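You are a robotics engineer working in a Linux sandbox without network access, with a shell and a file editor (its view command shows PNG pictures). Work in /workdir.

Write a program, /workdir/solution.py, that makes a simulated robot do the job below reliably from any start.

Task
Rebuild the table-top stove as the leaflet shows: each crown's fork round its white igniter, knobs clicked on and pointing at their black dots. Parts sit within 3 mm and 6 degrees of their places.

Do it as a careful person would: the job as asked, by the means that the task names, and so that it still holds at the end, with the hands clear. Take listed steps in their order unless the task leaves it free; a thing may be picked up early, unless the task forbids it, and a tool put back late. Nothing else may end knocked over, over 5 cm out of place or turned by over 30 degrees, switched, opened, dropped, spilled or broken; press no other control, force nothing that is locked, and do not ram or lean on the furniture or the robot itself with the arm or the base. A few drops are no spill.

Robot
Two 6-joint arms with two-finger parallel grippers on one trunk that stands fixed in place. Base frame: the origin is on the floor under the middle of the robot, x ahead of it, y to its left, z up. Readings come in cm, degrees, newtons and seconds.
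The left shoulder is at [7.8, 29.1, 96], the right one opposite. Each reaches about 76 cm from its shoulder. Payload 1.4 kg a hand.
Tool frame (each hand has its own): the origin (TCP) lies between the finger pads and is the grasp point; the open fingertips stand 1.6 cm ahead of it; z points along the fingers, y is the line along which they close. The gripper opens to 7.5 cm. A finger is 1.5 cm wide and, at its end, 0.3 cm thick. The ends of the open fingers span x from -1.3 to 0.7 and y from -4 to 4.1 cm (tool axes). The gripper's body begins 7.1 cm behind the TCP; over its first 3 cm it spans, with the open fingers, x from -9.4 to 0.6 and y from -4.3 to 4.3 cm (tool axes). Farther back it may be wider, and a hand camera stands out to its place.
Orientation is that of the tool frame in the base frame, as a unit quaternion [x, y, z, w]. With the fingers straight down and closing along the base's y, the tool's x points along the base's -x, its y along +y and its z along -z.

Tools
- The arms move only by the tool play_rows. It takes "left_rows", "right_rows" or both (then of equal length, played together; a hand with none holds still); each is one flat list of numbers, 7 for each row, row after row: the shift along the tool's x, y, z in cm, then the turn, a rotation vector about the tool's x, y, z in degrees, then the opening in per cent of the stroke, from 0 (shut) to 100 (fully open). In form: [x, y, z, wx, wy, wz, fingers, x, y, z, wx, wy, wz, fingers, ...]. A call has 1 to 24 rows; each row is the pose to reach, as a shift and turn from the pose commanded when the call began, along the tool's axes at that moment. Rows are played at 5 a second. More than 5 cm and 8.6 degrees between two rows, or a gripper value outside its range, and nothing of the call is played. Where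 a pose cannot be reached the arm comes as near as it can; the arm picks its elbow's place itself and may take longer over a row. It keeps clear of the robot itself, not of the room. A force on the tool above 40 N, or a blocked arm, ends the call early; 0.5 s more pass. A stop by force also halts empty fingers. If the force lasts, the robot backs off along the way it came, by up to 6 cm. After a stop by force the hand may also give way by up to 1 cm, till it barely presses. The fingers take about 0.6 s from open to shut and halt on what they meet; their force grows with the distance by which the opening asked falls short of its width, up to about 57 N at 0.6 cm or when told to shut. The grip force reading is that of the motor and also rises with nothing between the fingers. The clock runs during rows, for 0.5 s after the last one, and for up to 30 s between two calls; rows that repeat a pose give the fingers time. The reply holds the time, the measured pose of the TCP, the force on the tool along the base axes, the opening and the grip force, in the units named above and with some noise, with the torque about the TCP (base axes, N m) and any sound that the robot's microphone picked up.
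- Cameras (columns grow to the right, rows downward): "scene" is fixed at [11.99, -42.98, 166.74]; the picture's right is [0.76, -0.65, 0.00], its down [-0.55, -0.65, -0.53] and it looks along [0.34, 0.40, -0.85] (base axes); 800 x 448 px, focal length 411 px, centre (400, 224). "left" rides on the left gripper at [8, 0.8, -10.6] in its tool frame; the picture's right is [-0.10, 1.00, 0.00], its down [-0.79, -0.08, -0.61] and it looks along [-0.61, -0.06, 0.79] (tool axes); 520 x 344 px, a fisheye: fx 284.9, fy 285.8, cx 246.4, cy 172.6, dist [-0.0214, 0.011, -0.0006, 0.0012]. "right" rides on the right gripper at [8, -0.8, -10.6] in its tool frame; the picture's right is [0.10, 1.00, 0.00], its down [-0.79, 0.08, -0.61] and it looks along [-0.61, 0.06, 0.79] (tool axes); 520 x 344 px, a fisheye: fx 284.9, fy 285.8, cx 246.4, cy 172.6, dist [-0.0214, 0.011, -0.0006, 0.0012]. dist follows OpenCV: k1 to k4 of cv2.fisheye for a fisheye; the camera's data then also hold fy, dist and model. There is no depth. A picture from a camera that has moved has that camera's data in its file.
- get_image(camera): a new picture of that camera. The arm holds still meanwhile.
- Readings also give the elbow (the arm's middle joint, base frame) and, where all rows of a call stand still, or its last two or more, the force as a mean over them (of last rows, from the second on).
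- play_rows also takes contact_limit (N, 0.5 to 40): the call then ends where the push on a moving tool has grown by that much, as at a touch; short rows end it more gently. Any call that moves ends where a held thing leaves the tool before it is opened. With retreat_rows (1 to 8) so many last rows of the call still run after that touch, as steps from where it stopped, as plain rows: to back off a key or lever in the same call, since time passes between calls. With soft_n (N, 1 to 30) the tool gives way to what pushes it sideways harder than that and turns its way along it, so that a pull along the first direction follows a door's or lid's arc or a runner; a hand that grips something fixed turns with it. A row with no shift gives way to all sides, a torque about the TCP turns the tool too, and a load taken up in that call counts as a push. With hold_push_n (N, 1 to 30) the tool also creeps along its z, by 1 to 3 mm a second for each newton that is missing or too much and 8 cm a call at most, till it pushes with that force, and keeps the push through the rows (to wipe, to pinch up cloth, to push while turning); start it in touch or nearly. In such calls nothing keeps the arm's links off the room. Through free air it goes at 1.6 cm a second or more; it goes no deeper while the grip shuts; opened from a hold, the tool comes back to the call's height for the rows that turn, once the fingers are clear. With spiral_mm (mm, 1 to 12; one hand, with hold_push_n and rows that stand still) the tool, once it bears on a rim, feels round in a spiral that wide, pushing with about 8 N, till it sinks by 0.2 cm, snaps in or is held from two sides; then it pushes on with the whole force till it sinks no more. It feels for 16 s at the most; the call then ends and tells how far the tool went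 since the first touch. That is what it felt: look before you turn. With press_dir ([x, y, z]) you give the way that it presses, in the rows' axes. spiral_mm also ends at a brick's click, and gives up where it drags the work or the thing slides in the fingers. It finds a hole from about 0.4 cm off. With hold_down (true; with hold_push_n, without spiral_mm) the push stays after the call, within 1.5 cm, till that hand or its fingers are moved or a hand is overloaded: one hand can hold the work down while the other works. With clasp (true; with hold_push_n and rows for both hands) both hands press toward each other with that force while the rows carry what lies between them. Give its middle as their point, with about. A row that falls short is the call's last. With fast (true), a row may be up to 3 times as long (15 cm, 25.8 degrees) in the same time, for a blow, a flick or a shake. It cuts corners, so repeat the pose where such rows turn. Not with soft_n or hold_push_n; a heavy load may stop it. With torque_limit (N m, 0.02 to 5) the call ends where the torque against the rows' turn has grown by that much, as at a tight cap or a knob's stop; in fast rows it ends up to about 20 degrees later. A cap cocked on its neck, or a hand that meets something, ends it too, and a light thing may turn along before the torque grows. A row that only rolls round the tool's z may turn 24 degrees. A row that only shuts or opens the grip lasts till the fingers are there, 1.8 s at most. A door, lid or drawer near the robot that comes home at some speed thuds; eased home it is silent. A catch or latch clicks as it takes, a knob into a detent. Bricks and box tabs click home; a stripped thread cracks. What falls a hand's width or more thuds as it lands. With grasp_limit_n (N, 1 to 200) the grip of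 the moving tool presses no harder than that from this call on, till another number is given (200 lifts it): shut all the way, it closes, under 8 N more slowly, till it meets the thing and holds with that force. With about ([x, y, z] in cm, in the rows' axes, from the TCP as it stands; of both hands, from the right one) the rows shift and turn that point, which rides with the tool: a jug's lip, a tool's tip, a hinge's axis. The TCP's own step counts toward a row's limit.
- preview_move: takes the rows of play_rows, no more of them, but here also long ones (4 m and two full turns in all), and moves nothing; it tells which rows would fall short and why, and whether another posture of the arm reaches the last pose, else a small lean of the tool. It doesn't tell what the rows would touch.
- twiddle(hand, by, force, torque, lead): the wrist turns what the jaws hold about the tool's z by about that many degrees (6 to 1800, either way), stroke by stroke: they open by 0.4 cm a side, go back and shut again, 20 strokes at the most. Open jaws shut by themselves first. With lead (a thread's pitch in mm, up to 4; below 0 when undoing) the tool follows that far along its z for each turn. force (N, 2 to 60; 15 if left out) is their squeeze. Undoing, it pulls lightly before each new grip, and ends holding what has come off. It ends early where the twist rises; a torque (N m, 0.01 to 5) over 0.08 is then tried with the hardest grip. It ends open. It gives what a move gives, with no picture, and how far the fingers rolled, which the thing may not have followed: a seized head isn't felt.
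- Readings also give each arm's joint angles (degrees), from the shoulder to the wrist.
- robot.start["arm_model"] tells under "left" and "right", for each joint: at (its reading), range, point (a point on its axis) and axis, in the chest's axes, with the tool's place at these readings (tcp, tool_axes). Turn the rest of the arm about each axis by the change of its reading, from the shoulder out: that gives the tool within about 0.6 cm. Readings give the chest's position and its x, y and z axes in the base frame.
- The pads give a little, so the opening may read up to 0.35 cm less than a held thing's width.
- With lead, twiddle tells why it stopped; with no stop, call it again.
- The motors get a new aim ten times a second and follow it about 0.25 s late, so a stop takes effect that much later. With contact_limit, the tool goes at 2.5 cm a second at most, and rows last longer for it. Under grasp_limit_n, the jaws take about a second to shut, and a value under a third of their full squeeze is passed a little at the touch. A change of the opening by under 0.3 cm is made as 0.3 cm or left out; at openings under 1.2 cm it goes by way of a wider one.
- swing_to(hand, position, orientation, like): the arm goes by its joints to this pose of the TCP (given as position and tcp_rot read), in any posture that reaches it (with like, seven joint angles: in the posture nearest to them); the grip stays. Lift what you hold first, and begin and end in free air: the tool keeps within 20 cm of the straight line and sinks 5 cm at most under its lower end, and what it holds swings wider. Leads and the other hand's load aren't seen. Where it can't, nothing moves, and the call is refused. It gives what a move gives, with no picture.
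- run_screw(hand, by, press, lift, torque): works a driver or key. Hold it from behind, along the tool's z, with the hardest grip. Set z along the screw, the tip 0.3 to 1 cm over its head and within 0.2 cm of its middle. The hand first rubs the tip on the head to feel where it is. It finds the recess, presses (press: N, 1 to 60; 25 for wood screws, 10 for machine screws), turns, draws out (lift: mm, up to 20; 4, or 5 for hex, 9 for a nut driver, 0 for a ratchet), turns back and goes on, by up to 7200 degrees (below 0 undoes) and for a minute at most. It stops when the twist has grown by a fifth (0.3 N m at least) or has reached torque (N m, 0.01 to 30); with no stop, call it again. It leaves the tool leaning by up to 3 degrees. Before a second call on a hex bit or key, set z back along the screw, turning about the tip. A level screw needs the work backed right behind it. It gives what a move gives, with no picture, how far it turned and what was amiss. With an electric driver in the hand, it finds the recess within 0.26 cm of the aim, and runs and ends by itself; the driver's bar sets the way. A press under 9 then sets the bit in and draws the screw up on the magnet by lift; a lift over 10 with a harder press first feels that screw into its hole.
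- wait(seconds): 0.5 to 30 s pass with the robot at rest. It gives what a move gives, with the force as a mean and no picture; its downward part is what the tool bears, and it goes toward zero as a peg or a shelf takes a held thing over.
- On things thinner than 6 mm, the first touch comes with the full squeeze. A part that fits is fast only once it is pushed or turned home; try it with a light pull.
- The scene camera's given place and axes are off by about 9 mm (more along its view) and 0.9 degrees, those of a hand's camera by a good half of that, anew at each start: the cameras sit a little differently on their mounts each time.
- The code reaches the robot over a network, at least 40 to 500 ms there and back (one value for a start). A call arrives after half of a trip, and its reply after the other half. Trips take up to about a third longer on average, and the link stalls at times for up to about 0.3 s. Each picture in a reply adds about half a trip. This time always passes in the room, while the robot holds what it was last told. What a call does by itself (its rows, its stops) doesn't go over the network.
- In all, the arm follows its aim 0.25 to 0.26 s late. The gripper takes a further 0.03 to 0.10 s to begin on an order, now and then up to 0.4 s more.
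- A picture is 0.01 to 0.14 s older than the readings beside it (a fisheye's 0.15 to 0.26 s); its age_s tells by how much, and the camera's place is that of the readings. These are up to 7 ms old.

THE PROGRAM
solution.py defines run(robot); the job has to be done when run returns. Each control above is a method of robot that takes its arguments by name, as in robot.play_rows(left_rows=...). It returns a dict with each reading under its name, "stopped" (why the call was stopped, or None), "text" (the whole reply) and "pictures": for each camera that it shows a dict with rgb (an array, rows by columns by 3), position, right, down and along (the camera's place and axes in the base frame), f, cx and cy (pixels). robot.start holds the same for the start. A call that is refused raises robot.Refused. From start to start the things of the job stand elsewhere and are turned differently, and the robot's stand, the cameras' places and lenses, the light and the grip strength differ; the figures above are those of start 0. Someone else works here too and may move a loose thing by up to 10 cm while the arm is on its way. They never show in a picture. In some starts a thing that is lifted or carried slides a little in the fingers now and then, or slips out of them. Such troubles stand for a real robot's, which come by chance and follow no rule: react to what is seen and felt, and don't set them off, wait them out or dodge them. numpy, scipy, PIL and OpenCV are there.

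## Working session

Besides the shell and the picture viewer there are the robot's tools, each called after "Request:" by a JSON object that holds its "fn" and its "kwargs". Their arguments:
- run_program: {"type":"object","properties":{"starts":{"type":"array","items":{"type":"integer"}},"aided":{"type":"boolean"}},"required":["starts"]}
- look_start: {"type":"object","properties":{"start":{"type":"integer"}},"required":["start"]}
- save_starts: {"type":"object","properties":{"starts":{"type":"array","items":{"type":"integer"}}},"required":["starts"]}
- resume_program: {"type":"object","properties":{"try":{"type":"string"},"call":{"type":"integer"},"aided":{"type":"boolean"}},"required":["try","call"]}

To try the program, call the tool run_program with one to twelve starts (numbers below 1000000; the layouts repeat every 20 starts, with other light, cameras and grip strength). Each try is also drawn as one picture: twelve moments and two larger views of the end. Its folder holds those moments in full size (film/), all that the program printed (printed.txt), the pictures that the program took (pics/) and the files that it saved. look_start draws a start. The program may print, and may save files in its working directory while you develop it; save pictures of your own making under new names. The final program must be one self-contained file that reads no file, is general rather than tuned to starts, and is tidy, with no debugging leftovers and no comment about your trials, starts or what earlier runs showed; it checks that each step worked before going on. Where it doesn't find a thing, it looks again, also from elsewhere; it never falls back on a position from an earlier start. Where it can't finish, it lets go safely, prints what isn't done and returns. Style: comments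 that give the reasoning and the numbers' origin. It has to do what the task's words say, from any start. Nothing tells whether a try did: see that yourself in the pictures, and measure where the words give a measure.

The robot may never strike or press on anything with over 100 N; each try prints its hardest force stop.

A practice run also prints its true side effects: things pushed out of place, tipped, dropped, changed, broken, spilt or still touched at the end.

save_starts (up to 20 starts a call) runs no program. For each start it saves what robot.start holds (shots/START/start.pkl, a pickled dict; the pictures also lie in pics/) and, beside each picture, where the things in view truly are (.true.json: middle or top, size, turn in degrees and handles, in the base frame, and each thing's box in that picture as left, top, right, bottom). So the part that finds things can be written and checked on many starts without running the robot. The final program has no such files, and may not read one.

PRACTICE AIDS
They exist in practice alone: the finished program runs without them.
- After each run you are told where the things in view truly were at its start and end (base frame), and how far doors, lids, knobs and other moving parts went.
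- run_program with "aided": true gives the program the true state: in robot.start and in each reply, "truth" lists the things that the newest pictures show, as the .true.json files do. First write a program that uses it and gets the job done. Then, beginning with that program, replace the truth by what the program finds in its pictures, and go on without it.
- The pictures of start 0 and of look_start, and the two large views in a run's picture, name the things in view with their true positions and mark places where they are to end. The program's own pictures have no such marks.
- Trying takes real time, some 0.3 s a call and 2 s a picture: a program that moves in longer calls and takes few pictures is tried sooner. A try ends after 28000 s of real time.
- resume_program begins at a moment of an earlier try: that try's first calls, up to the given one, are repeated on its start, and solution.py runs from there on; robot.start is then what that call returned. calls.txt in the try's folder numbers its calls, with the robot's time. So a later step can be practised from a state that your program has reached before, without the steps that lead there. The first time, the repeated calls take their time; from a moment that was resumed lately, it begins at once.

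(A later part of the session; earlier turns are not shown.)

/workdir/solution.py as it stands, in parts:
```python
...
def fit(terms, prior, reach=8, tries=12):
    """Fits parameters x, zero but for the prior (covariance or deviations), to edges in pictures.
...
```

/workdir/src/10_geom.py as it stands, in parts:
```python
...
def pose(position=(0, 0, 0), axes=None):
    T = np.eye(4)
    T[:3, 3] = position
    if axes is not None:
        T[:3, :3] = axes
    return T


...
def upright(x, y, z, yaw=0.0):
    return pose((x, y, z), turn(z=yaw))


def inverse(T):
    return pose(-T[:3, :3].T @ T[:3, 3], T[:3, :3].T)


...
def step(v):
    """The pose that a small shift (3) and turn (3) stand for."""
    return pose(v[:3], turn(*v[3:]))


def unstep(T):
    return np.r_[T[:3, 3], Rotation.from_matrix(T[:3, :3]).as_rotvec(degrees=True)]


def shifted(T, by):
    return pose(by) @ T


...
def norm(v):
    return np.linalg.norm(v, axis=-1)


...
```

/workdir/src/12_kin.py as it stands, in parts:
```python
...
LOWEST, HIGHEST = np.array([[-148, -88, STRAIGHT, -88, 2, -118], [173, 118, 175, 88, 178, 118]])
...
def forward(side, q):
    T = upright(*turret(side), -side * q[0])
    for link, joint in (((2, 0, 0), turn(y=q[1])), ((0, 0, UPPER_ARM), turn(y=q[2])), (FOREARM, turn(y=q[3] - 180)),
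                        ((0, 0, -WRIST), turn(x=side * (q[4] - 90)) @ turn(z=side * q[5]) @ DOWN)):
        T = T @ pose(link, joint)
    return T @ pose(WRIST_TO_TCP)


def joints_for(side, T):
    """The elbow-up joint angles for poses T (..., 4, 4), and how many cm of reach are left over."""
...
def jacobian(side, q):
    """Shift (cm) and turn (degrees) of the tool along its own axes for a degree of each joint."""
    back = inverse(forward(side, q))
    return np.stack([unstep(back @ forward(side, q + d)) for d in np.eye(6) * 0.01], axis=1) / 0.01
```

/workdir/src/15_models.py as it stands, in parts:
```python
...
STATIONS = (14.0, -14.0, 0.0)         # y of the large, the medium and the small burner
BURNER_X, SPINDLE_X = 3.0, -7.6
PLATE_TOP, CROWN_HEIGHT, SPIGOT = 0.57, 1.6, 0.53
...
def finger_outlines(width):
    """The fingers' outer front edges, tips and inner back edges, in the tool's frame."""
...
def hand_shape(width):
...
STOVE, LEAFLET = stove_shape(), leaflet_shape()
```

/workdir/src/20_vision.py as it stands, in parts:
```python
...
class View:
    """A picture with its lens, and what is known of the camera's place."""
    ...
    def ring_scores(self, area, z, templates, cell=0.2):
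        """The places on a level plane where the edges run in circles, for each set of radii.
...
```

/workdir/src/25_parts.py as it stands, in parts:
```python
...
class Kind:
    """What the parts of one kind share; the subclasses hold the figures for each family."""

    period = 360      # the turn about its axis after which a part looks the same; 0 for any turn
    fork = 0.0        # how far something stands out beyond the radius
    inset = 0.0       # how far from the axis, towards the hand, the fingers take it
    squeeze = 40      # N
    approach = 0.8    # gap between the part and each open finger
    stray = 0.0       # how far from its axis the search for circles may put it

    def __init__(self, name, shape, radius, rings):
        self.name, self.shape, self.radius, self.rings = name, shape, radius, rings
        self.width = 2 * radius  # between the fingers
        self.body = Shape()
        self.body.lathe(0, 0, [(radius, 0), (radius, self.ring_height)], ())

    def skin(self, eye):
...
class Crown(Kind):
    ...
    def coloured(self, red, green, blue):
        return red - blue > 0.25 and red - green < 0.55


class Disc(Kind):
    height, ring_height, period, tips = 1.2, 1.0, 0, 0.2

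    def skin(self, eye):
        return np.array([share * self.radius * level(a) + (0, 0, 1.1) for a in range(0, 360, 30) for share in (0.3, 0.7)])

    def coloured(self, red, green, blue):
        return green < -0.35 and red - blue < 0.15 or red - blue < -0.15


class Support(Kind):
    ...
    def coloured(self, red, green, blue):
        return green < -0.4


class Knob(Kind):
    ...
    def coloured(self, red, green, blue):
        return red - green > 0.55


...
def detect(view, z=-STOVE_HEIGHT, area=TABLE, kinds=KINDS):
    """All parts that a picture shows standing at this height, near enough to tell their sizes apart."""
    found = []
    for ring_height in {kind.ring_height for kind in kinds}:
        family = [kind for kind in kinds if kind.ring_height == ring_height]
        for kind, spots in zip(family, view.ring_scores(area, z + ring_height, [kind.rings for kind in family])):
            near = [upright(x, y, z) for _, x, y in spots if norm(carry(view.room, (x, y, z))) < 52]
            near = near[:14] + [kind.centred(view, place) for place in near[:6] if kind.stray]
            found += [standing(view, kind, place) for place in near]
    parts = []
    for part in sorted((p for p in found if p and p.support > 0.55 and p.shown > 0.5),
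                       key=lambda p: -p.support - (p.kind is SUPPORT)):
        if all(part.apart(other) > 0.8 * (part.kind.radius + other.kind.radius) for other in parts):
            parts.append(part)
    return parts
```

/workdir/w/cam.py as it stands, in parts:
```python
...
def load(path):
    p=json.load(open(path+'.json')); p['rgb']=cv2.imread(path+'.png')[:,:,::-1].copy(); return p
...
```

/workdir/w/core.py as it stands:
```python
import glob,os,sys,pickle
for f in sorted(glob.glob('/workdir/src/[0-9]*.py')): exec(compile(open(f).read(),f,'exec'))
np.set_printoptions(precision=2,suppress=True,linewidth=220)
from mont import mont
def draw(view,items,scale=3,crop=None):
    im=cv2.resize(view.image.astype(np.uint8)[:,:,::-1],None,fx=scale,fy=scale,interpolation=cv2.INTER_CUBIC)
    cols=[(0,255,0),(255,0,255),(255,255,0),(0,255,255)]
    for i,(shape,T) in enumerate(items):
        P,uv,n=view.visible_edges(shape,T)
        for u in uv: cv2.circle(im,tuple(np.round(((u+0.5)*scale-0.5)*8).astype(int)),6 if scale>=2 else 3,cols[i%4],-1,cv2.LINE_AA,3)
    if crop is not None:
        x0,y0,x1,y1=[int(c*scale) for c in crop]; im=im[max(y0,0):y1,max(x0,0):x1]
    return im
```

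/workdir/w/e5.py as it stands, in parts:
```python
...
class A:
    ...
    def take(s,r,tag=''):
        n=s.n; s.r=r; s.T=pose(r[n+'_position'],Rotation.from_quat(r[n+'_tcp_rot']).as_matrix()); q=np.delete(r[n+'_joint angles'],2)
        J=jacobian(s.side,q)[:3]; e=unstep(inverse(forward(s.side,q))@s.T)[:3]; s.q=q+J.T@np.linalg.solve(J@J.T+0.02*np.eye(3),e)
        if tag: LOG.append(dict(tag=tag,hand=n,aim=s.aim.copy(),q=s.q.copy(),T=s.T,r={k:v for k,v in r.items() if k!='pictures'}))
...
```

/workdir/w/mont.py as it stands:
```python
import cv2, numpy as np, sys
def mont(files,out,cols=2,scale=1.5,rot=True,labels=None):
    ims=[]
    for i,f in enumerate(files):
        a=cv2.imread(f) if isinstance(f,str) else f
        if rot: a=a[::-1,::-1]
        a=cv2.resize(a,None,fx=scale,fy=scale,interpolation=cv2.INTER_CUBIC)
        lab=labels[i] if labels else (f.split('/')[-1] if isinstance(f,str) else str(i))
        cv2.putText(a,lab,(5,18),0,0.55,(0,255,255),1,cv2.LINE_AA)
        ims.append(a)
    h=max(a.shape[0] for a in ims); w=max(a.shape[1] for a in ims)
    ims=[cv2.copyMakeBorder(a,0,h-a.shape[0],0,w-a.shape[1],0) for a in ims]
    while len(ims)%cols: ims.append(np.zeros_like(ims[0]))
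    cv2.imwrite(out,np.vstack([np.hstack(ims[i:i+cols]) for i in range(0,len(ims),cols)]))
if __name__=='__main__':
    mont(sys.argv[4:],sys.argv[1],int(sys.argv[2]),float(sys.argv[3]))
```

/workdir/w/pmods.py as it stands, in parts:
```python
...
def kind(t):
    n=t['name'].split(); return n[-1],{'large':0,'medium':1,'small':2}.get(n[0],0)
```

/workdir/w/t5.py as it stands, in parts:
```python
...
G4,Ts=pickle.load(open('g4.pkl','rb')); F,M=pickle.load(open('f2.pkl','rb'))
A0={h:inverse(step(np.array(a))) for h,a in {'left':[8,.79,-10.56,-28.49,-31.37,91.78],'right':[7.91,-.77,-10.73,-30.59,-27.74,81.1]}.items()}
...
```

```bash
cd /workdir && python - <<'EOF'
p='src/25_parts.py'; s=open(p).read()
s=s.replace("red - green < 0.55","red - green < 0.4").replace("red - green > 0.55","red - green > 0.4").replace("return green < -0.4\n","return green < -0.7\n")
s=s.replace('''    stray = 0.0 ''','''    least = 0.55      # share of its edges that a picture has to bear out
    stray = 0.0 ''')
s=s.replace("height, ring_height, period, tips = 1.2, 1.0, 0, 0.2","height, ring_height, period, tips = 1.2, 1.0, 0, 0.2\n    least = 0.63  # so plain a shape is easily mimicked")
s=s.replace("p.support > 0.55 and","p.support > p.kind.least and")
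open(p,'w').write(s)
EOF
cd w && python - <<'EOF'
from core import *
L=pickle.load(open('../runs/007_start0/log.pkl','rb'))
prev=None
for e in L:
    if 'aim' in e and e['hand']=='left':
        if prev is not None: print('%-18s'%e['tag'],'dq',e['q']-prev['q'],'aim-q',e['aim']-e['q'],np.array(e['r']['left_ft_force']))
        prev=e
EOF
```

```text
go                 dq [  12.45    1.81   -2.3     0.29   -0.17 -127.19] aim-q [ 0.23  0.36 -0.4   0.3   0.19 -0.1 ] [ 0.  -0.2  0.4]
wait               dq [-0.02  0.01  0.02  0.02  0.01  0.1 ] aim-q [ 0.25  0.35 -0.42  0.29  0.18 -0.2 ] [-0.4 -0.4  1.1]
wait               dq [ 0.01  0.01 -0.01 -0.02 -0.   -0.  ] aim-q [ 0.24  0.34 -0.4   0.3   0.18 -0.2 ] [-0.6  0.8 -0.6]
go                 dq [-12.44  -0.99   1.98  -0.33   0.12 126.49] aim-q [-0.02 -0.54  0.31 -0.19  0.06  0.61] [-1.1 -0.4  0. ]
wait               dq [ 0.01  0.01 -0.02 -0.03 -0.    0.  ] aim-q [-0.03 -0.55  0.33 -0.16  0.07  0.6 ] [ 0.3 -0.2  0. ]
go                 dq [  6.05  28.17 -33.08 -31.46   0.17 -68.7 ] aim-q [ 0.16  0.34 -0.43  0.08 -0.14 -0.45] [-3.5  1.1 -0.2]
step0 0.1          dq [-0.09  0.23 -0.47  0.01 -0.2  -0.3 ] aim-q [ 0.22  0.38 -0.48  0.3   0.04 -0.17] [-3.1  0.4  0.3]
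step0 0.2          dq [ 0.03 -0.03 -0.    0.01  0.09  0.  ] aim-q [ 0.16  0.7  -0.99  0.53 -0.06 -0.2 ] [-1.3  0.6 -0.5]
step0 0.3          dq [ 0.01  0.44 -1.04  0.44 -0.    0.  ] aim-q [ 0.12  0.54 -0.48  0.33 -0.08 -0.22] [-1.9  0.1  0.1]
step0 0.5          dq [-0.18  0.4  -0.6   0.21 -0.08 -0.01] aim-q [ 0.23  0.72 -0.95  0.62 -0.04 -0.27] [-3.   1.1 -0.9]
step0 0.8          dq [ 0.13  1.   -1.7   0.7   0.09 -0.1 ] aim-q [ 0.02  0.61 -0.9   0.68 -0.18 -0.24] [-1.9  0.1  0.6]
step0 0.7          dq [ 0.04 -0.03 -0.01  0.01 -0.01  0.1 ] aim-q [ 0.01  0.34 -0.34  0.41 -0.15 -0.32] [ 0.3 -0.6 -0.4]
step0 0.6          dq [ 0.01  0.02  0.   -0.01 -0.   -0.1 ] aim-q [ 0.03  0.02  0.21  0.17 -0.13 -0.2 ] [0.4 0.3 0.5]
step0 0.5          dq [ 0.02 -0.05  0.56 -0.16 -0.01  0.1 ] aim-q [ 0.04 -0.22  0.19  0.07 -0.11 -0.27] [ 2.4 -1.  -0.5]
step0 0.3          dq [ 0.04 -0.23  0.96 -0.33  0.02 -0.  ] aim-q [ 0.06 -0.57  0.3  -0.09 -0.09 -0.22] [ 1.3  1.2 -0.3]
step0 0            dq [ 0.05 -1.01  1.97 -0.83 -0.02  0.  ] aim-q [ 0.1  -0.41 -0.11  0.03 -0.02 -0.15] [ 2.  -0.1 -1.1]
step0 -0.4         dq [ 0.06 -0.95  1.63 -0.65  0.01 -0.  ] aim-q [ 0.16 -0.55  0.27 -0.23  0.04 -0.05] [ 1.8 -0.1  0.5]
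step0 -0.2         dq [ 0.    0.02 -0.38  0.21 -0.    0.  ] aim-q [ 0.1  -0.02 -0.34  0.01  0.   -0.1 ] [ 1.2 -0.8  0. ]
step0 0            dq [ 0.01  0.16 -1.12  0.29 -0.    0.  ] aim-q [ 0.03  0.36 -0.23  0.18 -0.03 -0.15] [ 1.9 -0.3  0.1]
step1 0.1          dq [-0.12  0.06 -0.01 -0.04  0.01 -0.1 ] aim-q [ 0.04  0.23 -0.07  0.15 -0.1  -0.13] [ 0.  -0.5 -0.7]
step1 0.2          dq [-0.01 -0.    0.    0.    0.   -0.  ] aim-q [-0.06  0.15  0.07  0.08 -0.17 -0.22] [-1.   0.4 -0.9]
step1 0.3          dq [-0.18 -0.06  0.21 -0.06 -0.11 -0.1 ] aim-q [ 0.02  0.13  0.    0.08 -0.12 -0.21] [ 0.9 -0.3  0.9]
step1 0.5          dq [-0.09  0.07  0.29 -0.05 -0.1  -0.1 ] aim-q [-0.11 -0.09 -0.   -0.   -0.14 -0.28] [ 0.1 -0.3 -0.1]
step1 0.8          dq [-0.4  -0.06  0.29 -0.08 -0.2  -0.3 ] aim-q [-0.03 -0.25  0.12 -0.1  -0.13 -0.24] [ 1.2 -0.1  0.5]
step1 0.7          dq [ 0.11  0.08  0.13 -0.11 -0.    0.  ] aim-q [-0.03 -0.26 -0.14  0.06 -0.07 -0.15] [-4.   1.7  0.4]
step1 0.6          dq [ 0.09 -0.02 -0.02 -0.01  0.   -0.  ] aim-q [-0.01 -0.16 -0.26  0.13 -0.01 -0.07] [ 0.  -0.1  0.8]
step1 0.5          dq [-0.   -0.01 -0.    0.   -0.    0.  ] aim-q [ 0.09 -0.08 -0.4   0.19  0.06  0.02] [-0.8 -0.2 -0.8]
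step1 0.3          dq [ 0.13  0.02 -0.17  0.02  0.09  0.1 ] aim-q [ 0.17  0.06 -0.52  0.29  0.09  0.09] [-1.4 -0.1  0. ]
step1 0            dq [ 0.3  -0.02 -0.5   0.2   0.03  0.09] aim-q [ 0.19  0.31 -0.44  0.29  0.25  0.25] [-0.5  0.7 -0.4]
step1 -0.4         dq [ 0.56  0.06 -0.4   0.22  0.28  0.5 ] aim-q [ 0.06  0.57 -0.64  0.34  0.21  0.09] [-1.2  0.5 -0.6]
step1 -0.2         dq [-0.09 -0.03  0.01 -0.02 -0.1  -0.1 ] aim-q [-0.07  0.44 -0.35  0.23  0.19  0.02] [-0.9 -0.1 -0.1]
step1 0            dq [-0.15 -0.    0.06 -0.04  0.01 -0.  ] aim-q [-0.13  0.28 -0.11  0.13  0.06 -0.15] [-1.   0.4  0. ]
step2 0.1          dq [-0.05  0.05  0.4  -0.08 -0.01  0.  ] aim-q [-0.08  0.18 -0.65  0.4   0.07 -0.15] [-2.1  0.8 -0.2]
step2 0.2          dq [ 0.03 -0.06  0.03  0.01  0.02 -0.01] aim-q [-0.11  0.19 -0.82  0.58  0.05 -0.15] [ 0.3 -0.1 -0.1]
step2 0.3          dq [-0.04  0.03 -0.72  0.51 -0.02  0.  ] aim-q [-0.07  0.11 -0.24  0.26  0.07 -0.15] [-0.9  0.4  0.3]
step2 0.5          dq [-0.05  0.   -0.31  0.38  0.01 -0.  ] aim-q [-0.02  0.02 -0.22  0.26  0.05 -0.15] [-2.7 -0.2 -1.3]
step2 0.8          dq [-0.04 -0.04 -0.39  0.39 -0.02  0.  ] aim-q [ 0.01 -0.07 -0.28  0.45  0.07 -0.15] [ 0.1 -0.1 -0.6]
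step2 0.7          dq [0. 0. 0. 0. 0. 0.] aim-q [ 0.01 -0.03 -0.13  0.26  0.07 -0.15] [-0.3  0.4 -0.6]
step2 0.6          dq [-0.01  0.01  0.   -0.    0.   -0.  ] aim-q [ 0.02  0.01  0.01  0.07  0.07 -0.15] [-0.4 -0.2  0.1]
step2 0.5          dq [ 0.    0.01  0.   -0.    0.   -0.  ] aim-q [ 0.02  0.04  0.16 -0.12  0.07 -0.15] [-0.5  0.4  0.1]
step2 0.3          dq [-0.01  0.01  0.01 -0.09  0.   -0.  ] aim-q [ 0.03  0.13  0.44 -0.41  0.07 -0.15] [-0.3  0.   0. ]
step2 0            dq [ 0.07  0.04  0.39 -0.69  0.01 -0.  ] aim-q [-0.04  0.23  0.48 -0.29  0.06 -0.15] [ 0.2 -0.6  0.8]
step2 -0.4         dq [ 0.1   0.06  1.19 -0.94  0.   -0.  ] aim-q [-0.14  0.38 -0.16 -0.11  0.06 -0.15] [-3.6  0.6  0.2]
step2 -0.2         dq [-0.1  -0.05  0.01  0.03 -0.   -0.  ] aim-q [-0.04  0.32 -0.44  0.23  0.06 -0.15] [0.8 0.6 0. ]
step2 0            dq [-0.07 -0.02 -0.18  0.22 -0.01 -0.1 ] aim-q [ 0.03  0.24 -0.53  0.39  0.07 -0.05] [ 0.2 -1.  -0.5]
creep              dq [ 0.02  0.02 -0.01 -0.02 -0.01  0.1 ] aim-q [ 0.01  0.22 -0.52  0.4   0.07 -0.15] [-0.5 -0.4  0.1]
go                 dq [ 0.27 -0.26  0.02  0.7   0.11 -0.  ] aim-q [-0.01 -0.76  0.25  0.16  0.11  0.06] [-1.7  1.1 -0.4]
plain              dq [-0.24  0.06  0.08 -0.31 -0.09 -0.  ] aim-q [-0.02  0.42 -0.61  0.01  0.05 -0.15] [-0.9  0.3 -0.2]
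go                 dq [ 0.45 -0.05 -0.18  0.19  0.18  0.2 ] aim-q [ 0.22 -0.37  0.26 -0.04  0.27  0.21] [0.3 0.2 0. ]
plain              dq [-0.3   0.02  0.09 -0.18 -0.1  -0.1 ] aim-q [-0.18  0.44 -0.52 -0.   -0.03 -0.25] [-1.3 -0.4  0.1]
go                 dq [-1.25  1.77 -1.74 -0.13 -0.59 -0.9 ] aim-q [-0.16  0.57 -0.66  0.12 -0.17 -0.35] [-1.6  0.7 -0.2]
plain              dq [ 1.04 -0.77  1.22 -0.09  0.39  0.5 ] aim-q [ 0.03 -0.56 -0.    0.21  0.17  0.15] [ 3.8 -0.6 -0.6]
go                 dq [ 1.07 -3.73  6.51 -2.62  0.61  0.9 ] aim-q [ 0.19 -0.98  0.93 -0.46  0.28  0.25] [ 1.3 -0.9  0.1]
plain              dq [-0.87  3.   -6.38  2.66 -0.31 -0.4 ] aim-q [-0.17  0.17 -0.13  0.17 -0.13 -0.35] [-3.2  0.2 -0.2]
go                 dq [ 0.63 -5.32 13.3  -7.44  0.19  0.3 ] aim-q [ 0.35 -0.59  0.5  -0.23  0.35  0.27] [ 2.6 -0.3  0.8]
plain              dq [ -0.61   5.03 -12.99   7.33  -0.2   -0.4 ] aim-q [-0.19  0.45 -0.43  0.28 -0.13 -0.25] [-2.3  0.  -0.2]
go                 dq [ 0.62 -1.62  4.82 -2.52  0.19  0.3 ] aim-q [ 0.17 -0.6   0.35 -0.13  0.24  0.23] [ 2.6 -1.1  0.4]
plain              dq [-0.66  1.87 -5.04  2.58 -0.18 -0.3 ] aim-q [-0.14  0.2  -0.21  0.22 -0.14 -0.25] [-3.4  1.5 -0.1]
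go                 dq [-1.09 -0.13  1.8  -0.69 -0.6  -0.9 ] aim-q [-0.13 -0.63  0.05 -0.18 -0.18 -0.23] [2.  0.5 0.2]
go                 dq [ 0.76 -0.03 -1.56  0.51  0.18  0.4 ] aim-q [ 0.2   0.37 -0.45  0.4   0.28  0.25] [-0.5  1.3 -0.6]
dither0.6          dq [ 0.24  0.28 -0.53  0.68  0.32  0.3 ] aim-q [-0.04  0.09  0.08 -0.28 -0.04 -0.05] [ 1.3 -0.2  0.3]
go                 dq [ 0.15  3.28 -7.    3.41 -0.01  0.  ] aim-q [ 0.24 -0.22  0.78 -0.36  0.23  0.3 ] [-1.7  0.3  0.1]
go                 dq [-0.13 -2.46  6.18 -2.89  0.01 -0.  ] aim-q [-0.06 -0.73  0.9  -0.8  -0.04 -0.05] [ 1.2 -1.2  0.5]
dither0.6          dq [-0.22 -0.44  0.91 -0.72 -0.29 -0.  ] aim-q [ 0.16 -0.3  -0.01 -0.08  0.26 -0.05] [-3.4  1.1  0.1]
go                 dq [-0.01  0.49 -0.79 -0.18  0.1  -0.  ] aim-q [-0.06  0.65 -0.16 -0.4   0.03 -0.23] [ 0.5 -0.1 -0.1]
go                 dq [ 0.19 -0.24  0.4   0.22  0.   -0.  ] aim-q [-0.03 -0.54  0.38 -0.11  0.15 -0.05] [ 3.3 -1.2 -0.1]
dither0.6          dq [-0.08 -0.44 -0.1   0.37 -0.01 -0.2 ] aim-q [ 0.05 -0.1   0.48 -0.49  0.16  0.15] [-1.3  0.4 -0.3]
go                 dq [ 0.88 -2.83  5.46 -2.12  0.31  0.6 ] aim-q [ 0.11 -0.79  0.92 -0.74  0.41  0.31] [ 2.6 -0.7  0.2]
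go                 dq [-0.72  2.27 -4.34  1.22 -0.09 -0.3 ] aim-q [-0.11  0.46 -0.64  0.42 -0.05 -0.15] [ 2.8 -1.1  0.1]
dither0.6          dq [-0.13  0.28 -0.61  0.59 -0.02 -0.19] aim-q [ 0.02  0.17 -0.03 -0.18 -0.03  0.05] [ 1.8 -0.1  0.8]
go                 dq [ 0.61 -2.78  6.28 -2.99  0.3   0.4 ] aim-q [ 0.1  -0.76  0.81 -0.6   0.08  0.21] [ 3.9 -0.7 -1.2]
go                 dq [-0.29  2.52 -6.06  2.73 -0.1  -0.1 ] aim-q [-0.3   0.43 -0.24  0.08 -0.22 -0.25] [-2.1 -0.2  0. ]
dither0.6          dq [-0.33  0.53 -0.42  0.17 -0.19 -0.3 ] aim-q [ 0.03 -0.09  0.18 -0.09 -0.03  0.05] [1.4 0.5 0.8]
go                 dq [-0.13  0.   -0.12  0.38  0.01 -0.  ] aim-q [-0.08 -0.32 -0.11  0.16 -0.18 -0.14] [ 0.4  0.4 -0.2]
go                 dq [ 0.11 -0.01  0.11 -0.29 -0.    0.  ] aim-q [ 0.05 -0.09  0.19 -0.18 -0.04  0.05] [ 0.4 -0.6 -0.4]
dither1.2          dq [-0.06  0.07  0.13  0.05 -0.01  0.1 ] aim-q [ 0.1  -0.16  0.06 -0.23 -0.03 -0.05] [-3.9  0.4  0.4]
go                 dq [ 0.47 -2.83  3.8  -0.54  0.11  0.3 ] aim-q [ 0.13 -0.72  0.61 -0.66  0.16  0.05] [ 1.2 -0.8  1.1]
go                 dq [-0.33  2.42 -3.48  0.16 -0.09 -0.1 ] aim-q [-0.04  0.25 -0.26  0.15 -0.04 -0.25] [0.1 0.7 0.3]
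dither1.2          dq [-0.18  0.19 -0.21  0.15  0.09 -0.3 ] aim-q [ 0.14  0.06 -0.05  0.   -0.14  0.05] [ 1.5 -0.7 -0.8]
go                 dq [ 1.09  3.22 -9.65  6.09  0.4   0.6 ] aim-q [ 0.06  0.48 -0.6   0.48  0.05  0.27] [-2.4  0.2 -0.4]
go                 dq [-0.87 -2.35  8.73 -5.6  -0.31 -0.4 ] aim-q [-0.08 -0.81  0.87 -0.49 -0.23 -0.15] [ 1.6 -0.8  0.3]
dither1.2          dq [ 0.06 -0.84  0.81 -0.38 -0.19 -0.3 ] aim-q [-0.14  0.03  0.07 -0.11 -0.04  0.15] [ 2.9 -0.9 -0.3]
go                 dq [-1.15  0.93 -2.73  1.35 -0.52 -0.5 ] aim-q [-0.06  0.8  -0.95  0.59 -0.16 -0.22] [-1.2 -0.4 -1.4]
go                 dq [ 0.79 -0.29  2.6  -1.3   0.2   0.4 ] aim-q [ 0.22 -0.61  0.2  -0.16  0.27  0.25] [ 4.6 -0.8 -0.2]
dither1.2          dq [ 0.28 -0.67 -0.21  0.23  0.21  0.4 ] aim-q [-0.06  0.06  0.41 -0.39  0.06 -0.15] [ 2.6 -1.3 -0.1]
go                 dq [-1.46 -3.91  3.31  0.57 -0.71 -1.1 ] aim-q [ 0.07 -0.23  0.18  0.15 -0.01 -0.13] [ 2.6 -0.4  0. ]
go                 dq [ 1.19  3.57 -2.83 -0.41  0.4   0.7 ] aim-q [ 0.21  0.4  -0.08 -0.55  0.37  0.25] [-2.2  0.5  0.2]
dither1.2          dq [ 0.26  0.53 -0.63 -0.24  0.61  0.3 ] aim-q [-0.05 -0.13  0.55 -0.31 -0.24 -0.05] [-1.1  0.1  0. ]
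go                 dq [-1.59  2.27 -5.22  2.9  -0.8  -1.1 ] aim-q [-0.21  0.24  0.06 -0.13 -0.47 -0.37] [-0.7  0.6 -0.6]
go                 dq [ 1.41 -2.85  2.64  0.77  0.3   0.7 ] aim-q [ 0.14 -0.35  0.   -0.05  0.26  0.35] [ 2.9 -1.   0.3]
above              dq [ 0.03  0.18  3.57 -3.97 -0.01  0.  ] aim-q [ 0.11  0.28 -0.45 -0.01  0.27  0.35] [-2.2  0.9  0.1]
go                 dq [ 0.53 -4.11  6.61 -2.19  0.22  0.39] aim-q [ 0.12 -0.44  0.17 -0.21  0.37  0.39] [ 2.7 -1.   0.2]
go                 dq [-0.34  3.18 -9.44  5.47 -0.12 -0.1 ] aim-q [-0.07  0.4  -0.73  0.63  0.17  0.05] [-1.4 -0.3 -0.2]
above              dq [-0.    0.72  2.12 -2.99  0.1  -0.  ] aim-q [-0.07  0.48  0.26 -0.3   0.07  0.05] [1.  0.2 0.3]
go                 dq [ 0.05 -4.44  8.69 -3.59  0.01 -0.  ] aim-q [ 0.   -0.26 -0.04  0.09  0.13  0.16] [ 1.8 -0.4  0.3]
go                 dq [ -0.14   3.49 -10.73   6.78  -0.12   0.  ] aim-q [ 0.01  0.63 -0.81  0.44  0.17  0.05] [-0.4 -0.2 -0.8]
above              dq [ 0.02  1.14  2.12 -3.29  0.12 -0.01] aim-q [-0.01  0.29  0.18 -0.19  0.05  0.05] [-0.9 -0.1 -0.2]
go                 dq [ 0.96  1.73 -1.22 -0.19  0.38  0.6 ] aim-q [ 0.21  0.44 -0.55  0.07  0.36  0.41] [-2.6  0.  -0.6]
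go                 dq [-0.91 -1.88 -1.12  3.37 -0.3  -0.5 ] aim-q [-0.06 -0.36 -0.6   0.55 -0.03 -0.05] [ 2.6 -0.4 -0.4]
above              dq [ 0.02  0.15  2.74 -3.28  0.09  0.  ] aim-q [-0.09  0.29 -0.23 -0.09 -0.13 -0.05] [ 1.7 -0.1  0. ]
go                 dq [ 5.94 -1.3   3.75  3.75  0.82  1.7 ] aim-q [ 0.23 -0.12 -0.35  0.27  0.19  0.2 ] [ 1.2 -0.3 -0.9]
go                 dq [ 0.14  2.22  3.89 -6.72  0.09  0.  ] aim-q [ 0.09  0.48 -0.03 -0.04  0.1   0.2 ] [ 0.5 -0.1  1.2]
touch              dq [-0.03  0.56  0.34 -1.34 -0.09 -0.  ] aim-q [ 0.12  0.97  0.52 -0.66  0.19  0.2 ] [-0.3  0.1  3.7]
press(0, 0, -4)    dq [ 0.05  0.02  0.2  -0.11  0.18  0.1 ] aim-q [ 0.06  2.48  1.25  1.4  -0.02  0.09] [-0.8  0.1  7.9]
press(0, 0, -8)    dq [ 0.    0.19 -0.18  0.22  0.1   0.  ] aim-q [ 0.07  3.82  2.35  3.12 -0.18  0.1 ] [-0.2  0.5 10.4]
press(0, 0, -14)   dq [-0.08  0.06  0.22  0.04  0.02 -0.01] aim-q [ 0.16  6.05  3.51  5.93 -0.24  0.11] [-0.2  0.8 17. ]
press(0, 0, -20)   dq [ 0.16  0.02  0.52 -0.18 -0.12  0.01] aim-q [ 0.03  8.31  4.35  8.86 -0.24  0.12] [-0.1  1.  20.9]
press(3, 0, -20)   dq [-0.22  0.16 -0.58  0.13  0.31 -0.  ] aim-q [-0.21  7.81  4.26  4.85  0.57 -0.15] [-4.   1.5 22. ]
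press(-3, 0, -20)  dq [ 0.37 -0.04  0.61  0.19 -0.42 -0.09] aim-q [ 0.33  8.51  4.94 12.15 -1.18  0.47] [ 1.3  0.1 20.5]
press(0, 3, -20)   dq [-0.42  0.16 -0.49  0.43  0.61 -0.  ] aim-q [-0.85  8.13  4.99  9.21  2.03 -0.52] [-2.8 -1.6 21.7]
press(0, -3, -20)  dq [ 0.49 -0.26  0.34 -0.78 -0.6   0.1 ] aim-q [ 0.97  8.11  4.12  6.94 -2.9   0.86] [-1.8  3.3 21.7]
press(0, 0, -20)   dq [-0.24  0.13  0.    0.39  0.31 -0.  ] aim-q [ 0.01  8.15  4.44  8.37 -0.35  0.1 ] [-0.8  0.  22.5]
press(0, 0, -28)   dq [ 0.12  0.86 -0.22  0.3  -0.01  0.  ] aim-q [-0.07 10.31  6.42 11.45 -0.51  0.13] [-2.9  1.4 27.3]
press(0, 0, -10)   dq [-0.21 -1.17 -0.1  -0.77  0.   -0.  ] aim-q [ 0.1   4.61  2.42  3.83 -0.31  0.11] [-1.8  0.2 12.5]
press(0, 0, 0)     dq [ 0.06  0.13 -0.73  0.06  0.11  0.1 ] aim-q [ 0.03  0.7   0.92 -0.57 -0.31  0.  ] [-1.1 -0.6  2.3]
go                 dq [ 0.06 -3.18 -5.17  9.92 -0.02  0.  ] aim-q [-0.03 -0.5  -0.39  0.37 -0.3  -0.  ] [-0.9 -0.3 -0.3]
```

```bash
cd /workdir && cat > src/30_arm.py <<'EOF'


# ----------------------------------------------------------------------------------------------
# An arm: its soft joints, its camera, and what the pictures teach about its errors.
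# ----------------------------------------------------------------------------------------------

STIFFNESS = np.array([80, 80, 80, 10, 10, 10])             # N m per radian, measured by pressing
FRICTION = np.array([0.14, 0.45, 0.45, 0.25, 0.17, 0.25])  # degrees by which a joint trails its aim
STROKE = 7.5
ROW_SHIFT, ROW_TURN = 3.5, 7.0                             # a little under what a row may take

# What stands between the joint readings and the fingers' pose in the stove's frame: the stove's
# x, y, z and yaw, each joint's offset, the hand's offset, and a rest that changes from pose to pose.
UNKNOWNS = np.array([60, 0, 78.75, 0, 0, 0, 0, 0, 0, 0, 0.2, 0, -0.35, 0, 0, 0, 0, 0, 0, 0, 0, 0])
DOUBTS = np.array([8, 10, 1, 5, 2, 2, 2, 2, 2, 2, 0.4, 0.4, 0.4, 1.5, 1.5, 1.5, 0.12, 0.12, 0.12, 0.3, 0.3, 0.3])


class Setback(Exception):
    """A step did not work out; the message says what was seen or felt."""


class Arm:
    def __init__(self, robot, name):
        self.robot, self.name, self.side = robot, name, 1 if name == 'left' else -1
        self.read(robot.start)
        self.aim, self.adrift = self.q, True  # the commanded joint angles; whether they are only guessed
        self.sag, self.opening = np.zeros(6), 100.0
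        self.unknowns, self.covariance = UNKNOWNS.astype(float), np.diag(DOUBTS ** 2)
        self.held = None  # a Part, its place in the tool's frame
        view = View(robot.start['pictures'][name])
        self.mount = inverse(self.told) @ view.told
        self.fit_mount(view)

    def read(self, reply):
        name = self.name
        self.told = pose(reply[f'{name}_position'], Rotation.from_quat(reply[f'{name}_tcp_rot']).as_matrix())
        self.width = reply[f'{name}_width']
        # The angles come rounded to 0.1 degrees; the position, read to 0.1 mm, sharpens them.
        q = np.delete(reply[f'{name}_joint angles'], 2)
        J, miss = jacobian(self.side, q)[:3], unstep(inverse(forward(self.side, q)) @ self.told)[:3]
        self.q = q + J.T @ np.linalg.solve(J @ J.T + 0.02 * np.eye(3), miss)

    def tool(self, q=None, change=0.0):
        """The fingers' true pose in the stove's frame, now or at other joint readings."""
        u = self.unknowns + change
        return inverse(upright(*u[:4])) @ forward(self.side, (self.q if q is None else q) + u[4:10]) @ step(u[10:16] + u[16:])

    def solve(self, goals):
        """Joint readings for poses in the stove's frame, the reach left over, and the margin to the joints' ends."""
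        u = self.unknowns
        q, spare = joints_for(self.side, upright(*u[:4]) @ goals @ inverse(step(u[10:16] + u[16:])))
        q = q - u[4:10]
        return q, spare, np.minimum(q - LOWEST, HIGHEST - q).min(-1)

    def reaches(self, goal):
        _, spare, margin = self.solve(goal)
        return spare > 0.25 and margin > 1.5

    def joints(self, goal):
        if not self.reaches(goal):
            raise Setback(f'the {self.name} arm cannot reach {goal[:3, 3].round(1)}')
        return self.solve(goal)[0]

    # Moving

    def play(self, path):
        """Takes the aim through these joint angles, a row for each. Gives the replies' texts."""
        path, texts = np.clip(path, LOWEST + 0.5, HIGHEST - 0.5), ''
        for rows in np.array_split(path, -(-len(path) // 24)):
            back, before = inverse(forward(self.side, self.aim)), self.q
            numbers = [float(x) for q in rows for x in (*unstep(back @ forward(self.side, q)), self.opening)]
            try:
                reply = self.robot.play_rows(**{f'{self.name}_rows': numbers})
            except self.robot.Refused as refusal:
                raise Setback(f'a move was refused: {refusal}')
            self.read(reply)
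            self.forget(norm(self.q - before))
            self.aim, texts = rows[-1], texts + reply['text']
            if reply['stopped']:
                self.aim, self.adrift = self.q, True
                raise Setback(f"the {self.name} arm was stopped: {reply['stopped']}")
        return texts

    def rows_along(self, curve, pace=1.0):
        """Joint angles along curve(0..1), easing in and out, in steps that a row may take."""
        poses = [forward(self.side, curve(s)) for s in np.linspace(0, 1, 13)]
        steps = np.array([unstep(inverse(a) @ b) for a, b in zip(poses, poses[1:])])
        length = 12 * max(norm(steps[:, :3]).max() / ROW_SHIFT, norm(steps[:, 3:]).max() / ROW_TURN) / pace
        speeds = np.r_[0.25, 0.6, np.ones(max(0, int(np.ceil(length - 1.7)))), 0.6, 0.25]
        return np.array([curve(s) for s in np.cumsum(speeds) / speeds.sum()])

    def swing(self, q):
        """Goes to joint angles in free air. Unlike rows, this sets the aim outright."""
        T = forward(self.side, q)
        try:
            self.read(self.robot.swing_to(hand=self.name, position=T[:3, 3].tolist(), like=np.insert(q, 2, 0).tolist(),
                                          orientation=Rotation.from_matrix(T[:3, :3]).as_quat().tolist()))
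        except self.robot.Refused as refusal:
            raise Setback(f'a swing was refused: {refusal}')
        self.aim, self.adrift = q, False

    def follow(self, curve, pace=1.0, free=True):
        """Moves along a curve of joint readings, aiming beyond it by what friction and sag hold back."""
        lead = FRICTION * np.tanh((curve(1.0) - curve(0.5)) / 0.1)
        first, last = self.aim - curve(0.0), self.sag + lead
        self.play(self.rows_along(lambda s: curve(s) + first + (last - first) * min(1.0, 3 * s), pace))
        if free:
            self.sag += 0.4 * (self.aim - self.q - last)

    def move(self, goal, tolerance=None, pace=0.35, free=True):
        """Moves the fingers straight to a pose, then corrects till they are read within tolerance of it."""
        start, q = self.tool(), self.joints(goal)
        twist = unstep(inverse(start) @ goal)
        self.follow(lambda s: self.solve(start @ step(s * twist))[0], pace, free)
        for _ in range(5 if tolerance else 0):
            miss = self.tool()[:3, 3] - goal[:3, 3]
            if norm(miss * (1, 1, 0.5)) < tolerance:
                break
            self.play([self.aim + np.clip(q - self.q, -1.5, 1.5)])

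    def press(self, forces):
        """Pushes with each of these forces in turn (N, stove's axes), on top of the present aim.

        Offsetting the aim along the push would make the soft arm skid, so each joint is wound up
        by just the torque that the force asks of it.
        """
        winding = jacobian(self.side, self.q)[:3].T @ self.tool()[:3, :3].T * np.degrees(1) ** 2 / 100 / STIFFNESS[:, None]
        return self.play(self.aim + np.asarray(forces, float) @ winding.T)

    def fingers(self, width):
        opening = float(np.clip(100 * width / STROKE, 0, 100))
        if opening != self.opening:
            self.opening = opening
            self.play([self.aim, self.aim])

    def grips(self, kind):
        """Whether the opening is that of this kind of part; the pads give by up to 0.35 cm."""
        return self.opening == 0 and -0.5 < self.width - kind.width < 0.25

    # Looking

    def fit_mount(self, view):
        """Finds the camera's place on the hand from the outlines of the open fingers."""
        back = inverse(self.mount)
        match = fit([(view, finger_outlines(self.width), lambda x: step(x) @ back)], (0.6,) * 3 + (0.5,) * 3, 20, 60)
        self.mount_support = match.support[0]
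        if match.support[0] > 0.6:
            self.mount = inverse(step(match.x) @ back)

    def forget(self, travel):
        """Lets the pose-bound rest of the errors fade as the joints travel (degrees)."""
        keep = np.r_[np.ones(16), np.full(6, np.exp(-travel / 30 - 0.05))]
        drift = (1 - keep[-1] ** 2) * np.r_[np.full(4, 0.02), np.full(6, 0.05), np.zeros(6), DOUBTS[16:]] ** 2
        self.unknowns *= keep
        self.covariance = self.covariance * np.outer(keep, keep) + np.diag(drift)

    def doubt(self):
        """The covariance of the tool's pose along its own axes, and the gain from there to the unknowns."""
        back = inverse(self.tool())
        H = np.stack([unstep(back @ self.tool(change=d)) for d in np.eye(len(UNKNOWNS)) * 0.01], axis=1) / 0.01
        spread = H @ self.covariance @ H.T
        return spread, self.covariance @ H.T @ np.linalg.inv(spread)

    def believe(self, tool):
        """Changes the unknowns in the likeliest way that puts the tool at this pose."""
        for _ in range(3):
            self.unknowns += self.doubt()[1] @ unstep(inverse(self.tool()) @ tool)

    def dress(self, view, tool, things):
        """Tells a view where it was taken from and what stands in it."""
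        hand = inverse(self.mount)
        view.room = hand @ inverse(tool)
        view.blockers = [(hand_shape(self.width), hand), (STOVE, view.room), (LEAFLET, view.room)]
        view.blockers += [(part.kind.shape, view.room @ part.place) for part in things]
        if self.held:
            view.blockers.append((self.held.kind.shape, hand @ self.held.place))

    def fit_stove(self, view, tool, things, prior, reach, tries):
        self.dress(view, tool, things)
        return fit([(view, STOVE, lambda x: inverse(tool @ step(x) @ self.mount))], prior, reach, tries)

    def find_stove(self, view, things):
        """Looks for the burner plates all over the table, and takes the pose that fits the stove best."""
        tool, found = self.tool(), []
        self.dress(view, tool, [])
        view.blockers = view.blockers[:1]
        plates = view.ring_scores((-22, 28, -36, 36), PLATE_TOP, [(4.9, 5.3, 5.7)])[0][:4]
        for (_, x, y), station in itertools.product(plates, STATIONS):
            guess = shifted(tool, (BURNER_X - x, station - y, 0))
            # The plate's place in the picture is known, the turn about it is not.
            pivot = inverse(guess) @ upright(BURNER_X, station, 0)
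            H = np.stack([unstep(pivot @ step(d) @ inverse(pivot)) for d in np.diag((0.8, 0.8, 0.8, 3, 3, 5))], axis=1)
            match = self.fit_stove(view, guess, things, H @ H.T, 24, 40)
            found.append((match.support[0] * min(1, match.count[0] / 400), guess @ step(match.x)))
        support, tool = max(found, key=lambda pair: pair[0], default=(0, None))
        if support > 0.5:
            self.covariance[:4, :4] += np.diag(DOUBTS[:4] ** 2)
            self.believe(tool)
        return support > 0.5

    def fix(self, view, things):
        """Learns the hand's pose from the stove in a picture. Tells whether it could."""
        for widen, reach, tries in ((1, 10, 16), (3, 26, 60)):
            spread, gain = self.doubt()
            match = self.fit_stove(view, self.tool(), things, widen ** 2 * spread, reach, tries)
            self.last_fix = match
            if match.count[0] > 120 and match.support[0] > 0.52:
                self.believe(self.tool() @ step(match.x))
                self.covariance += gain @ (match.covariance - spread) @ gain.T
                break
        self.dress(view, self.tool(), things)
        return match.count[0] > 120 and match.support[0] > 0.52

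    def picture(self):
        return View(self.robot.get_image(camera=self.name)['pictures'][self.name])
EOF
cd w && cat > t10.py <<'EOF'
from t5 import *
import time
class R: pass
for run in sorted(glob.glob('../runs/006_*')):
    L=pickle.load(open(run+'/log.pkl','rb'))
    rob=R(); rob.start=pickle.load(open('../shots/%s/start.pkl'%run.split('start')[1],'rb'))
    for h in('left','right'):
        a=Arm(rob,h); first=True; out=[]
        print(run,h,'mount',round(a.mount_support,2),unstep(inverse(a.mount)@inverse(A0[h]@M[run[-7:]+h])))
        for e in L:
            if 'pic' in e and e.get('hand')==h:
                q0=a.q; a.read(e['r']); a.forget(norm(a.q-q0)); v=View(e['pic']); t0=time.time()
                if first: ok=a.find_stove(v,[]); out.append('find%d'%ok); first=not ok
                T0=a.tool(); ok=a.fix(v,[]); T,sup,cnt=Ts[run,h,e['tag']]
                d=unstep(inverse(T0)@a.tool()); er=unstep(inverse(v.room)@T@pose((.146,0,0)))
                out.append('%s:%s%.2f/%d d%.1f e%.1f'%(e['tag'],'' if ok else 'NO',a.last_fix.support[0],a.last_fix.count[0],norm(d[:3]),norm(er[:3])))
        print('   ',' | '.join(out))
EOF
python t10.py
```

```text
../runs/006_start1 left mount 0.89 [-0.05  0.01  0.03  0.06  0.15 -0.09]
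    find1 | high:0.70/823 d0.2 e0.1 | high2:0.70/712 d0.4 e0.1 | v1:0.75/711 d0.1 e0.0 | v2:0.76/729 d0.1 e0.0 | v3:0.77/706 d0.1 e0.0 | v4:0.75/805 d0.2 e0.0 | v5:0.76/722 d0.1 e0.0 | v6:0.79/527 d0.2 e0.0 | v7:0.81/662 d0.1 e0.0 | v8:NO0.78/68 d0.0 e0.2 | v9:0.61/626 d0.1 e0.0 | v10:0.79/225 d0.2 e0.2 | v11:0.77/220 d0.1 e0.2 | v12:0.74/415 d0.0 e0.0 | v13:0.74/491 d0.2 e0.1 | v14:NO0.86/86 d0.0 e0.2 | v15:0.74/733 d0.3 e0.0
../runs/006_start1 right mount 0.88 [-0.04 -0.02  0.03 -0.05  0.14 -0.02]
    find1 | high:0.69/852 d0.0 e0.1 | high2:0.74/877 d0.1 e0.1 | v1:0.76/818 d0.4 e0.0 | v2:0.77/676 d0.2 e0.0 | v3:0.74/643 d0.2 e0.0 | v4:0.76/616 d0.3 e0.0 | v5:0.77/795 d0.1 e0.0 | v6:0.75/560 d0.2 e0.0 | v7:0.80/720 d0.1 e0.0 | v8:0.66/157 d0.1 e0.1 | v9:0.63/552 d0.1 e0.0 | v10:0.78/239 d0.2 e0.0 | v11:0.71/160 d0.2 e0.2 | v12:0.77/373 d0.1 e0.1 | v13:0.72/412 d0.1 e0.0 | v14:0.75/121 d0.1 e0.1 | v15:0.71/788 d0.0 e0.0
../runs/006_start13 left mount 0.9 [ 0.04 -0.04  0.05 -0.13 -0.16  0.07]
    find1 | high:0.71/1021 d0.0 e0.1 | high2:0.74/1009 d0.2 e0.1 | v1:0.76/848 d0.2 e0.0 | v2:0.76/587 d0.2 e0.0 | v3:0.79/521 d0.2 e0.0 | v4:0.69/578 d0.3 e0.0 | v5:0.73/819 d0.1 e0.0 | v6:0.78/628 d0.1 e0.0 | v7:0.77/668 d0.0 e0.0 | v8:0.80/190 d0.1 e0.2 | v9:0.62/576 d0.1 e0.0 | v10:0.80/210 d0.2 e0.2 | v11:0.77/172 d0.2 e0.3 | v12:0.77/298 d0.1 e0.1 | v13:0.74/262 d0.1 e0.0 | v14:NO0.74/69 d0.0 e0.6 | v15:0.76/682 d0.2 e0.1
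../runs/006_start13 right mount 0.9 [ 0.03 -0.05  0.03 -0.22 -0.1   0.02]
    find1 | high:0.59/853 d0.0 e0.2 | high2:0.61/718 d0.2 e0.1 | v1:0.58/677 d0.3 e0.2 | v2:0.61/786 d0.1 e0.0 | v3:0.63/794 d0.1 e0.0 | v4:0.64/775 d0.3 e0.0 | v5:0.65/690 d0.1 e0.0 | v6:0.70/524 d0.3 e0.0 | v7:0.69/757 d0.1 e0.0 | v8:NO0.57/76 d0.0 e0.3 | v9:0.61/558 d0.1 e0.0 | v10:0.73/236 d0.2 e0.0 | v11:0.79/160 d0.2 e0.2 | v12:0.53/541 d0.3 e0.0 | v13:0.57/694 d0.2 e0.2 | v14:0.59/269 d0.1 e0.1 | v15:0.56/626 d0.3 e0.2
../runs/006_start2 left mount 0.84 [-0.01  0.01  0.03  0.07  0.02 -0.1 ]
    find1 | high:0.60/947 d0.0 e0.1 | high2:0.64/990 d0.3 e0.1 | v1:0.63/879 d0.2 e0.1 | v2:0.61/688 d0.1 e0.0 | v3:0.67/666 d0.1 e0.0 | v4:0.62/680 d0.3 e0.0 | v5:0.64/820 d0.1 e0.0 | v6:0.66/670 d0.3 e0.0 | v7:0.64/680 d0.1 e0.0 | v8:0.67/149 d0.1 e0.2 | v9:NO0.51/613 d0.0 e0.1 | v10:0.71/248 d0.2 e0.0 | v11:0.67/223 d0.2 e0.2 | v12:0.62/396 d0.1 e0.0 | v13:0.57/385 d0.1 e0.0 | v14:NO0.81/89 d0.0 e0.3 | v15:0.64/782 d0.3 e0.2
../runs/006_start2 right mount 0.88 [-0.12 -0.    0.05  0.08  0.42 -0.18]
    find1 | high:0.65/854 d0.1 e0.2 | high2:0.70/864 d0.4 e0.2 | v1:0.68/754 d0.1 e0.0 | v2:0.71/746 d0.1 e0.0 | v3:0.71/765 d0.1 e0.0 | v4:0.69/699 d0.4 e0.0 | v5:0.72/764 d0.0 e0.0 | v6:0.71/578 d0.1 e0.0 | v7:0.79/769 d0.1 e0.0 | v8:0.61/159 d0.1 e0.2 | v9:0.62/564 d0.1 e0.0 | v10:0.79/248 d0.2 e0.2 | v11:0.82/158 d0.2 e0.3 | v12:0.67/604 d0.1 e0.1 | v13:0.66/649 d0.1 e0.1 | v14:0.70/189 d0.1 e0.1 | v15:0.62/793 d0.2 e0.0
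../runs/006_start4 left mount 0.91 [ 0.05 -0.01  0.04 -0.03 -0.17  0.03]
    find1 | high:0.63/967 d0.1 e0.1 | high2:0.64/1021 d0.1 e0.1 | v1:0.67/872 d0.3 e0.0 | v2:0.64/708 d0.1 e0.0 | v3:0.68/703 d0.2 e0.0 | v4:0.66/704 d0.3 e0.0 | v5:0.67/843 d0.1 e0.0 | v6:0.65/692 d0.2 e0.0 | v7:0.65/710 d0.0 e0.0 | v8:0.68/136 d0.0 e0.2 | v9:0.57/678 d0.1 e0.0 | v10:0.78/210 d0.2 e0.2 | v11:0.67/249 d0.2 e0.4 | v12:0.64/418 d0.1 e0.0 | v13:0.62/473 d0.1 e0.1 | v14:NO0.74/102 d0.0 e0.2 | v15:0.69/845 d0.3 e0.1
../runs/006_start4 right mount 0.9 [-0.03 -0.06  0.03 -0.23  0.13 -0.  ]
    find1 | high:0.66/920 d0.0 e0.1 | high2:0.69/984 d0.6 e0.1 | v1:0.65/774 d0.2 e0.0 | v2:0.67/790 d0.1 e0.0 | v3:0.71/832 d0.1 e0.0 | v4:0.67/733 d0.4 e0.0 | v5:0.69/732 d0.1 e0.0 | v6:0.71/666 d0.2 e0.0 | v7:0.71/804 d0.1 e0.0 | v8:NO0.72/83 d0.0 e0.4 | v9:0.56/697 d0.1 e0.0 | v10:0.74/329 d0.1 e0.0 | v11:0.74/283 d0.2 e0.1 | v12:0.62/627 d0.2 e0.1 | v13:0.62/651 d0.1 e0.0 | v14:0.74/235 d0.1 e0.1 | v15:0.58/857 d0.2 e0.1
../runs/006_start7 left mount 0.89 [ 0.02  0.    0.03  0.05 -0.07  0.01]
    find1 | high:0.69/720 d0.1 e0.1 | high2:0.71/611 d0.4 e0.1 | v1:0.76/689 d0.3 e0.0 | v2:0.72/643 d0.1 e0.0 | v3:0.77/683 d0.2 e0.0 | v4:0.72/788 d0.3 e0.0 | v5:0.74/654 d0.1 e0.0 | v6:0.74/513 d0.2 e0.0 | v7:0.77/588 d0.1 e0.0 | v8:0.73/128 d0.1 e0.1 | v9:0.61/496 d0.1 e0.0 | v10:0.82/243 d0.2 e0.0 | v11:0.82/175 d0.1 e0.2 | v12:0.79/383 d0.1 e0.1 | v13:0.75/412 d0.1 e0.1 | v14:0.72/215 d0.2 e0.1 | v15:0.75/778 d0.2 e0.1
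../runs/006_start7 right mount 0.85 [ 0.06  0.    0.01  0.02 -0.22  0.12]
    find1 | high:0.60/753 d0.1 e0.2 | high2:0.63/809 d0.1 e0.1 | v1:0.61/763 d0.3 e0.0 | v2:0.65/678 d0.2 e0.0 | v3:0.66/692 d0.1 e0.0 | v4:0.62/678 d0.5 e0.0 | v5:0.61/782 d0.1 e0.0 | v6:0.65/671 d0.3 e0.0 | v7:0.67/681 d0.1 e0.0 | v8:0.59/225 d0.2 e0.1 | v9:0.53/560 d0.1 e0.1 | v10:0.67/263 d0.1 e0.0 | v11:0.70/192 d0.1 e0.1 | v12:0.62/459 d0.1 e0.1 | v13:0.63/498 d0.2 e0.1 | v14:0.58/280 d0.1 e0.1 | v15:0.57/901 d0.2 e0.1
../runs/006_start9 left mount 0.89 [ 0.03 -0.02  0.05 -0.04 -0.11  0.02]
    find0 | high:NO0.29/960 d0.0 e13.7 | find0 | high2:NO0.28/801 d0.0 e13.4 | find1 | v1:0.69/574 d1.7 e0.0 | v2:0.64/693 d0.1 e0.0 | v3:0.67/777 d0.5 e0.0 | v4:0.63/843 d0.2 e0.0 | v5:0.62/565 d0.1 e0.0 | v6:0.71/535 d0.1 e0.0 | v7:0.68/513 d0.1 e0.0 | v8:NO0.72/87 d0.0 e0.4 | v9:0.56/678 d0.2 e0.0 | v10:0.70/210 d0.3 e0.1 | v11:0.73/240 d0.2 e0.2 | v12:0.71/450 d0.2 e0.0 | v13:0.65/520 d0.2 e0.1 | v14:0.64/263 d0.1 e0.2 | v15:0.72/776 d0.2 e0.1
../runs/006_start9 right mount 0.87 [-0.01  0.02  0.03  0.18  0.06 -0.  ]
    find1 | high:0.57/814 d0.2 e0.2 | high2:0.59/843 d0.3 e0.1 | v1:0.62/818 d0.4 e0.0 | v2:0.66/712 d0.2 e0.0 | v3:0.62/702 d0.2 e0.0 | v4:0.64/614 d0.3 e0.0 | v5:0.62/842 d0.1 e0.0 | v6:0.62/690 d0.2 e0.0 | v7:0.63/741 d0.1 e0.0 | v8:0.58/210 d0.1 e0.2 | v9:NO0.49/553 d0.0 e0.2 | v10:0.64/306 d0.2 e0.0 | v11:0.58/175 d0.3 e0.3 | v12:0.66/400 d0.2 e0.1 | v13:0.60/418 d0.1 e0.0 | v14:0.60/347 d0.1 e0.0 | v15:0.57/852 d0.1 e0.1
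```

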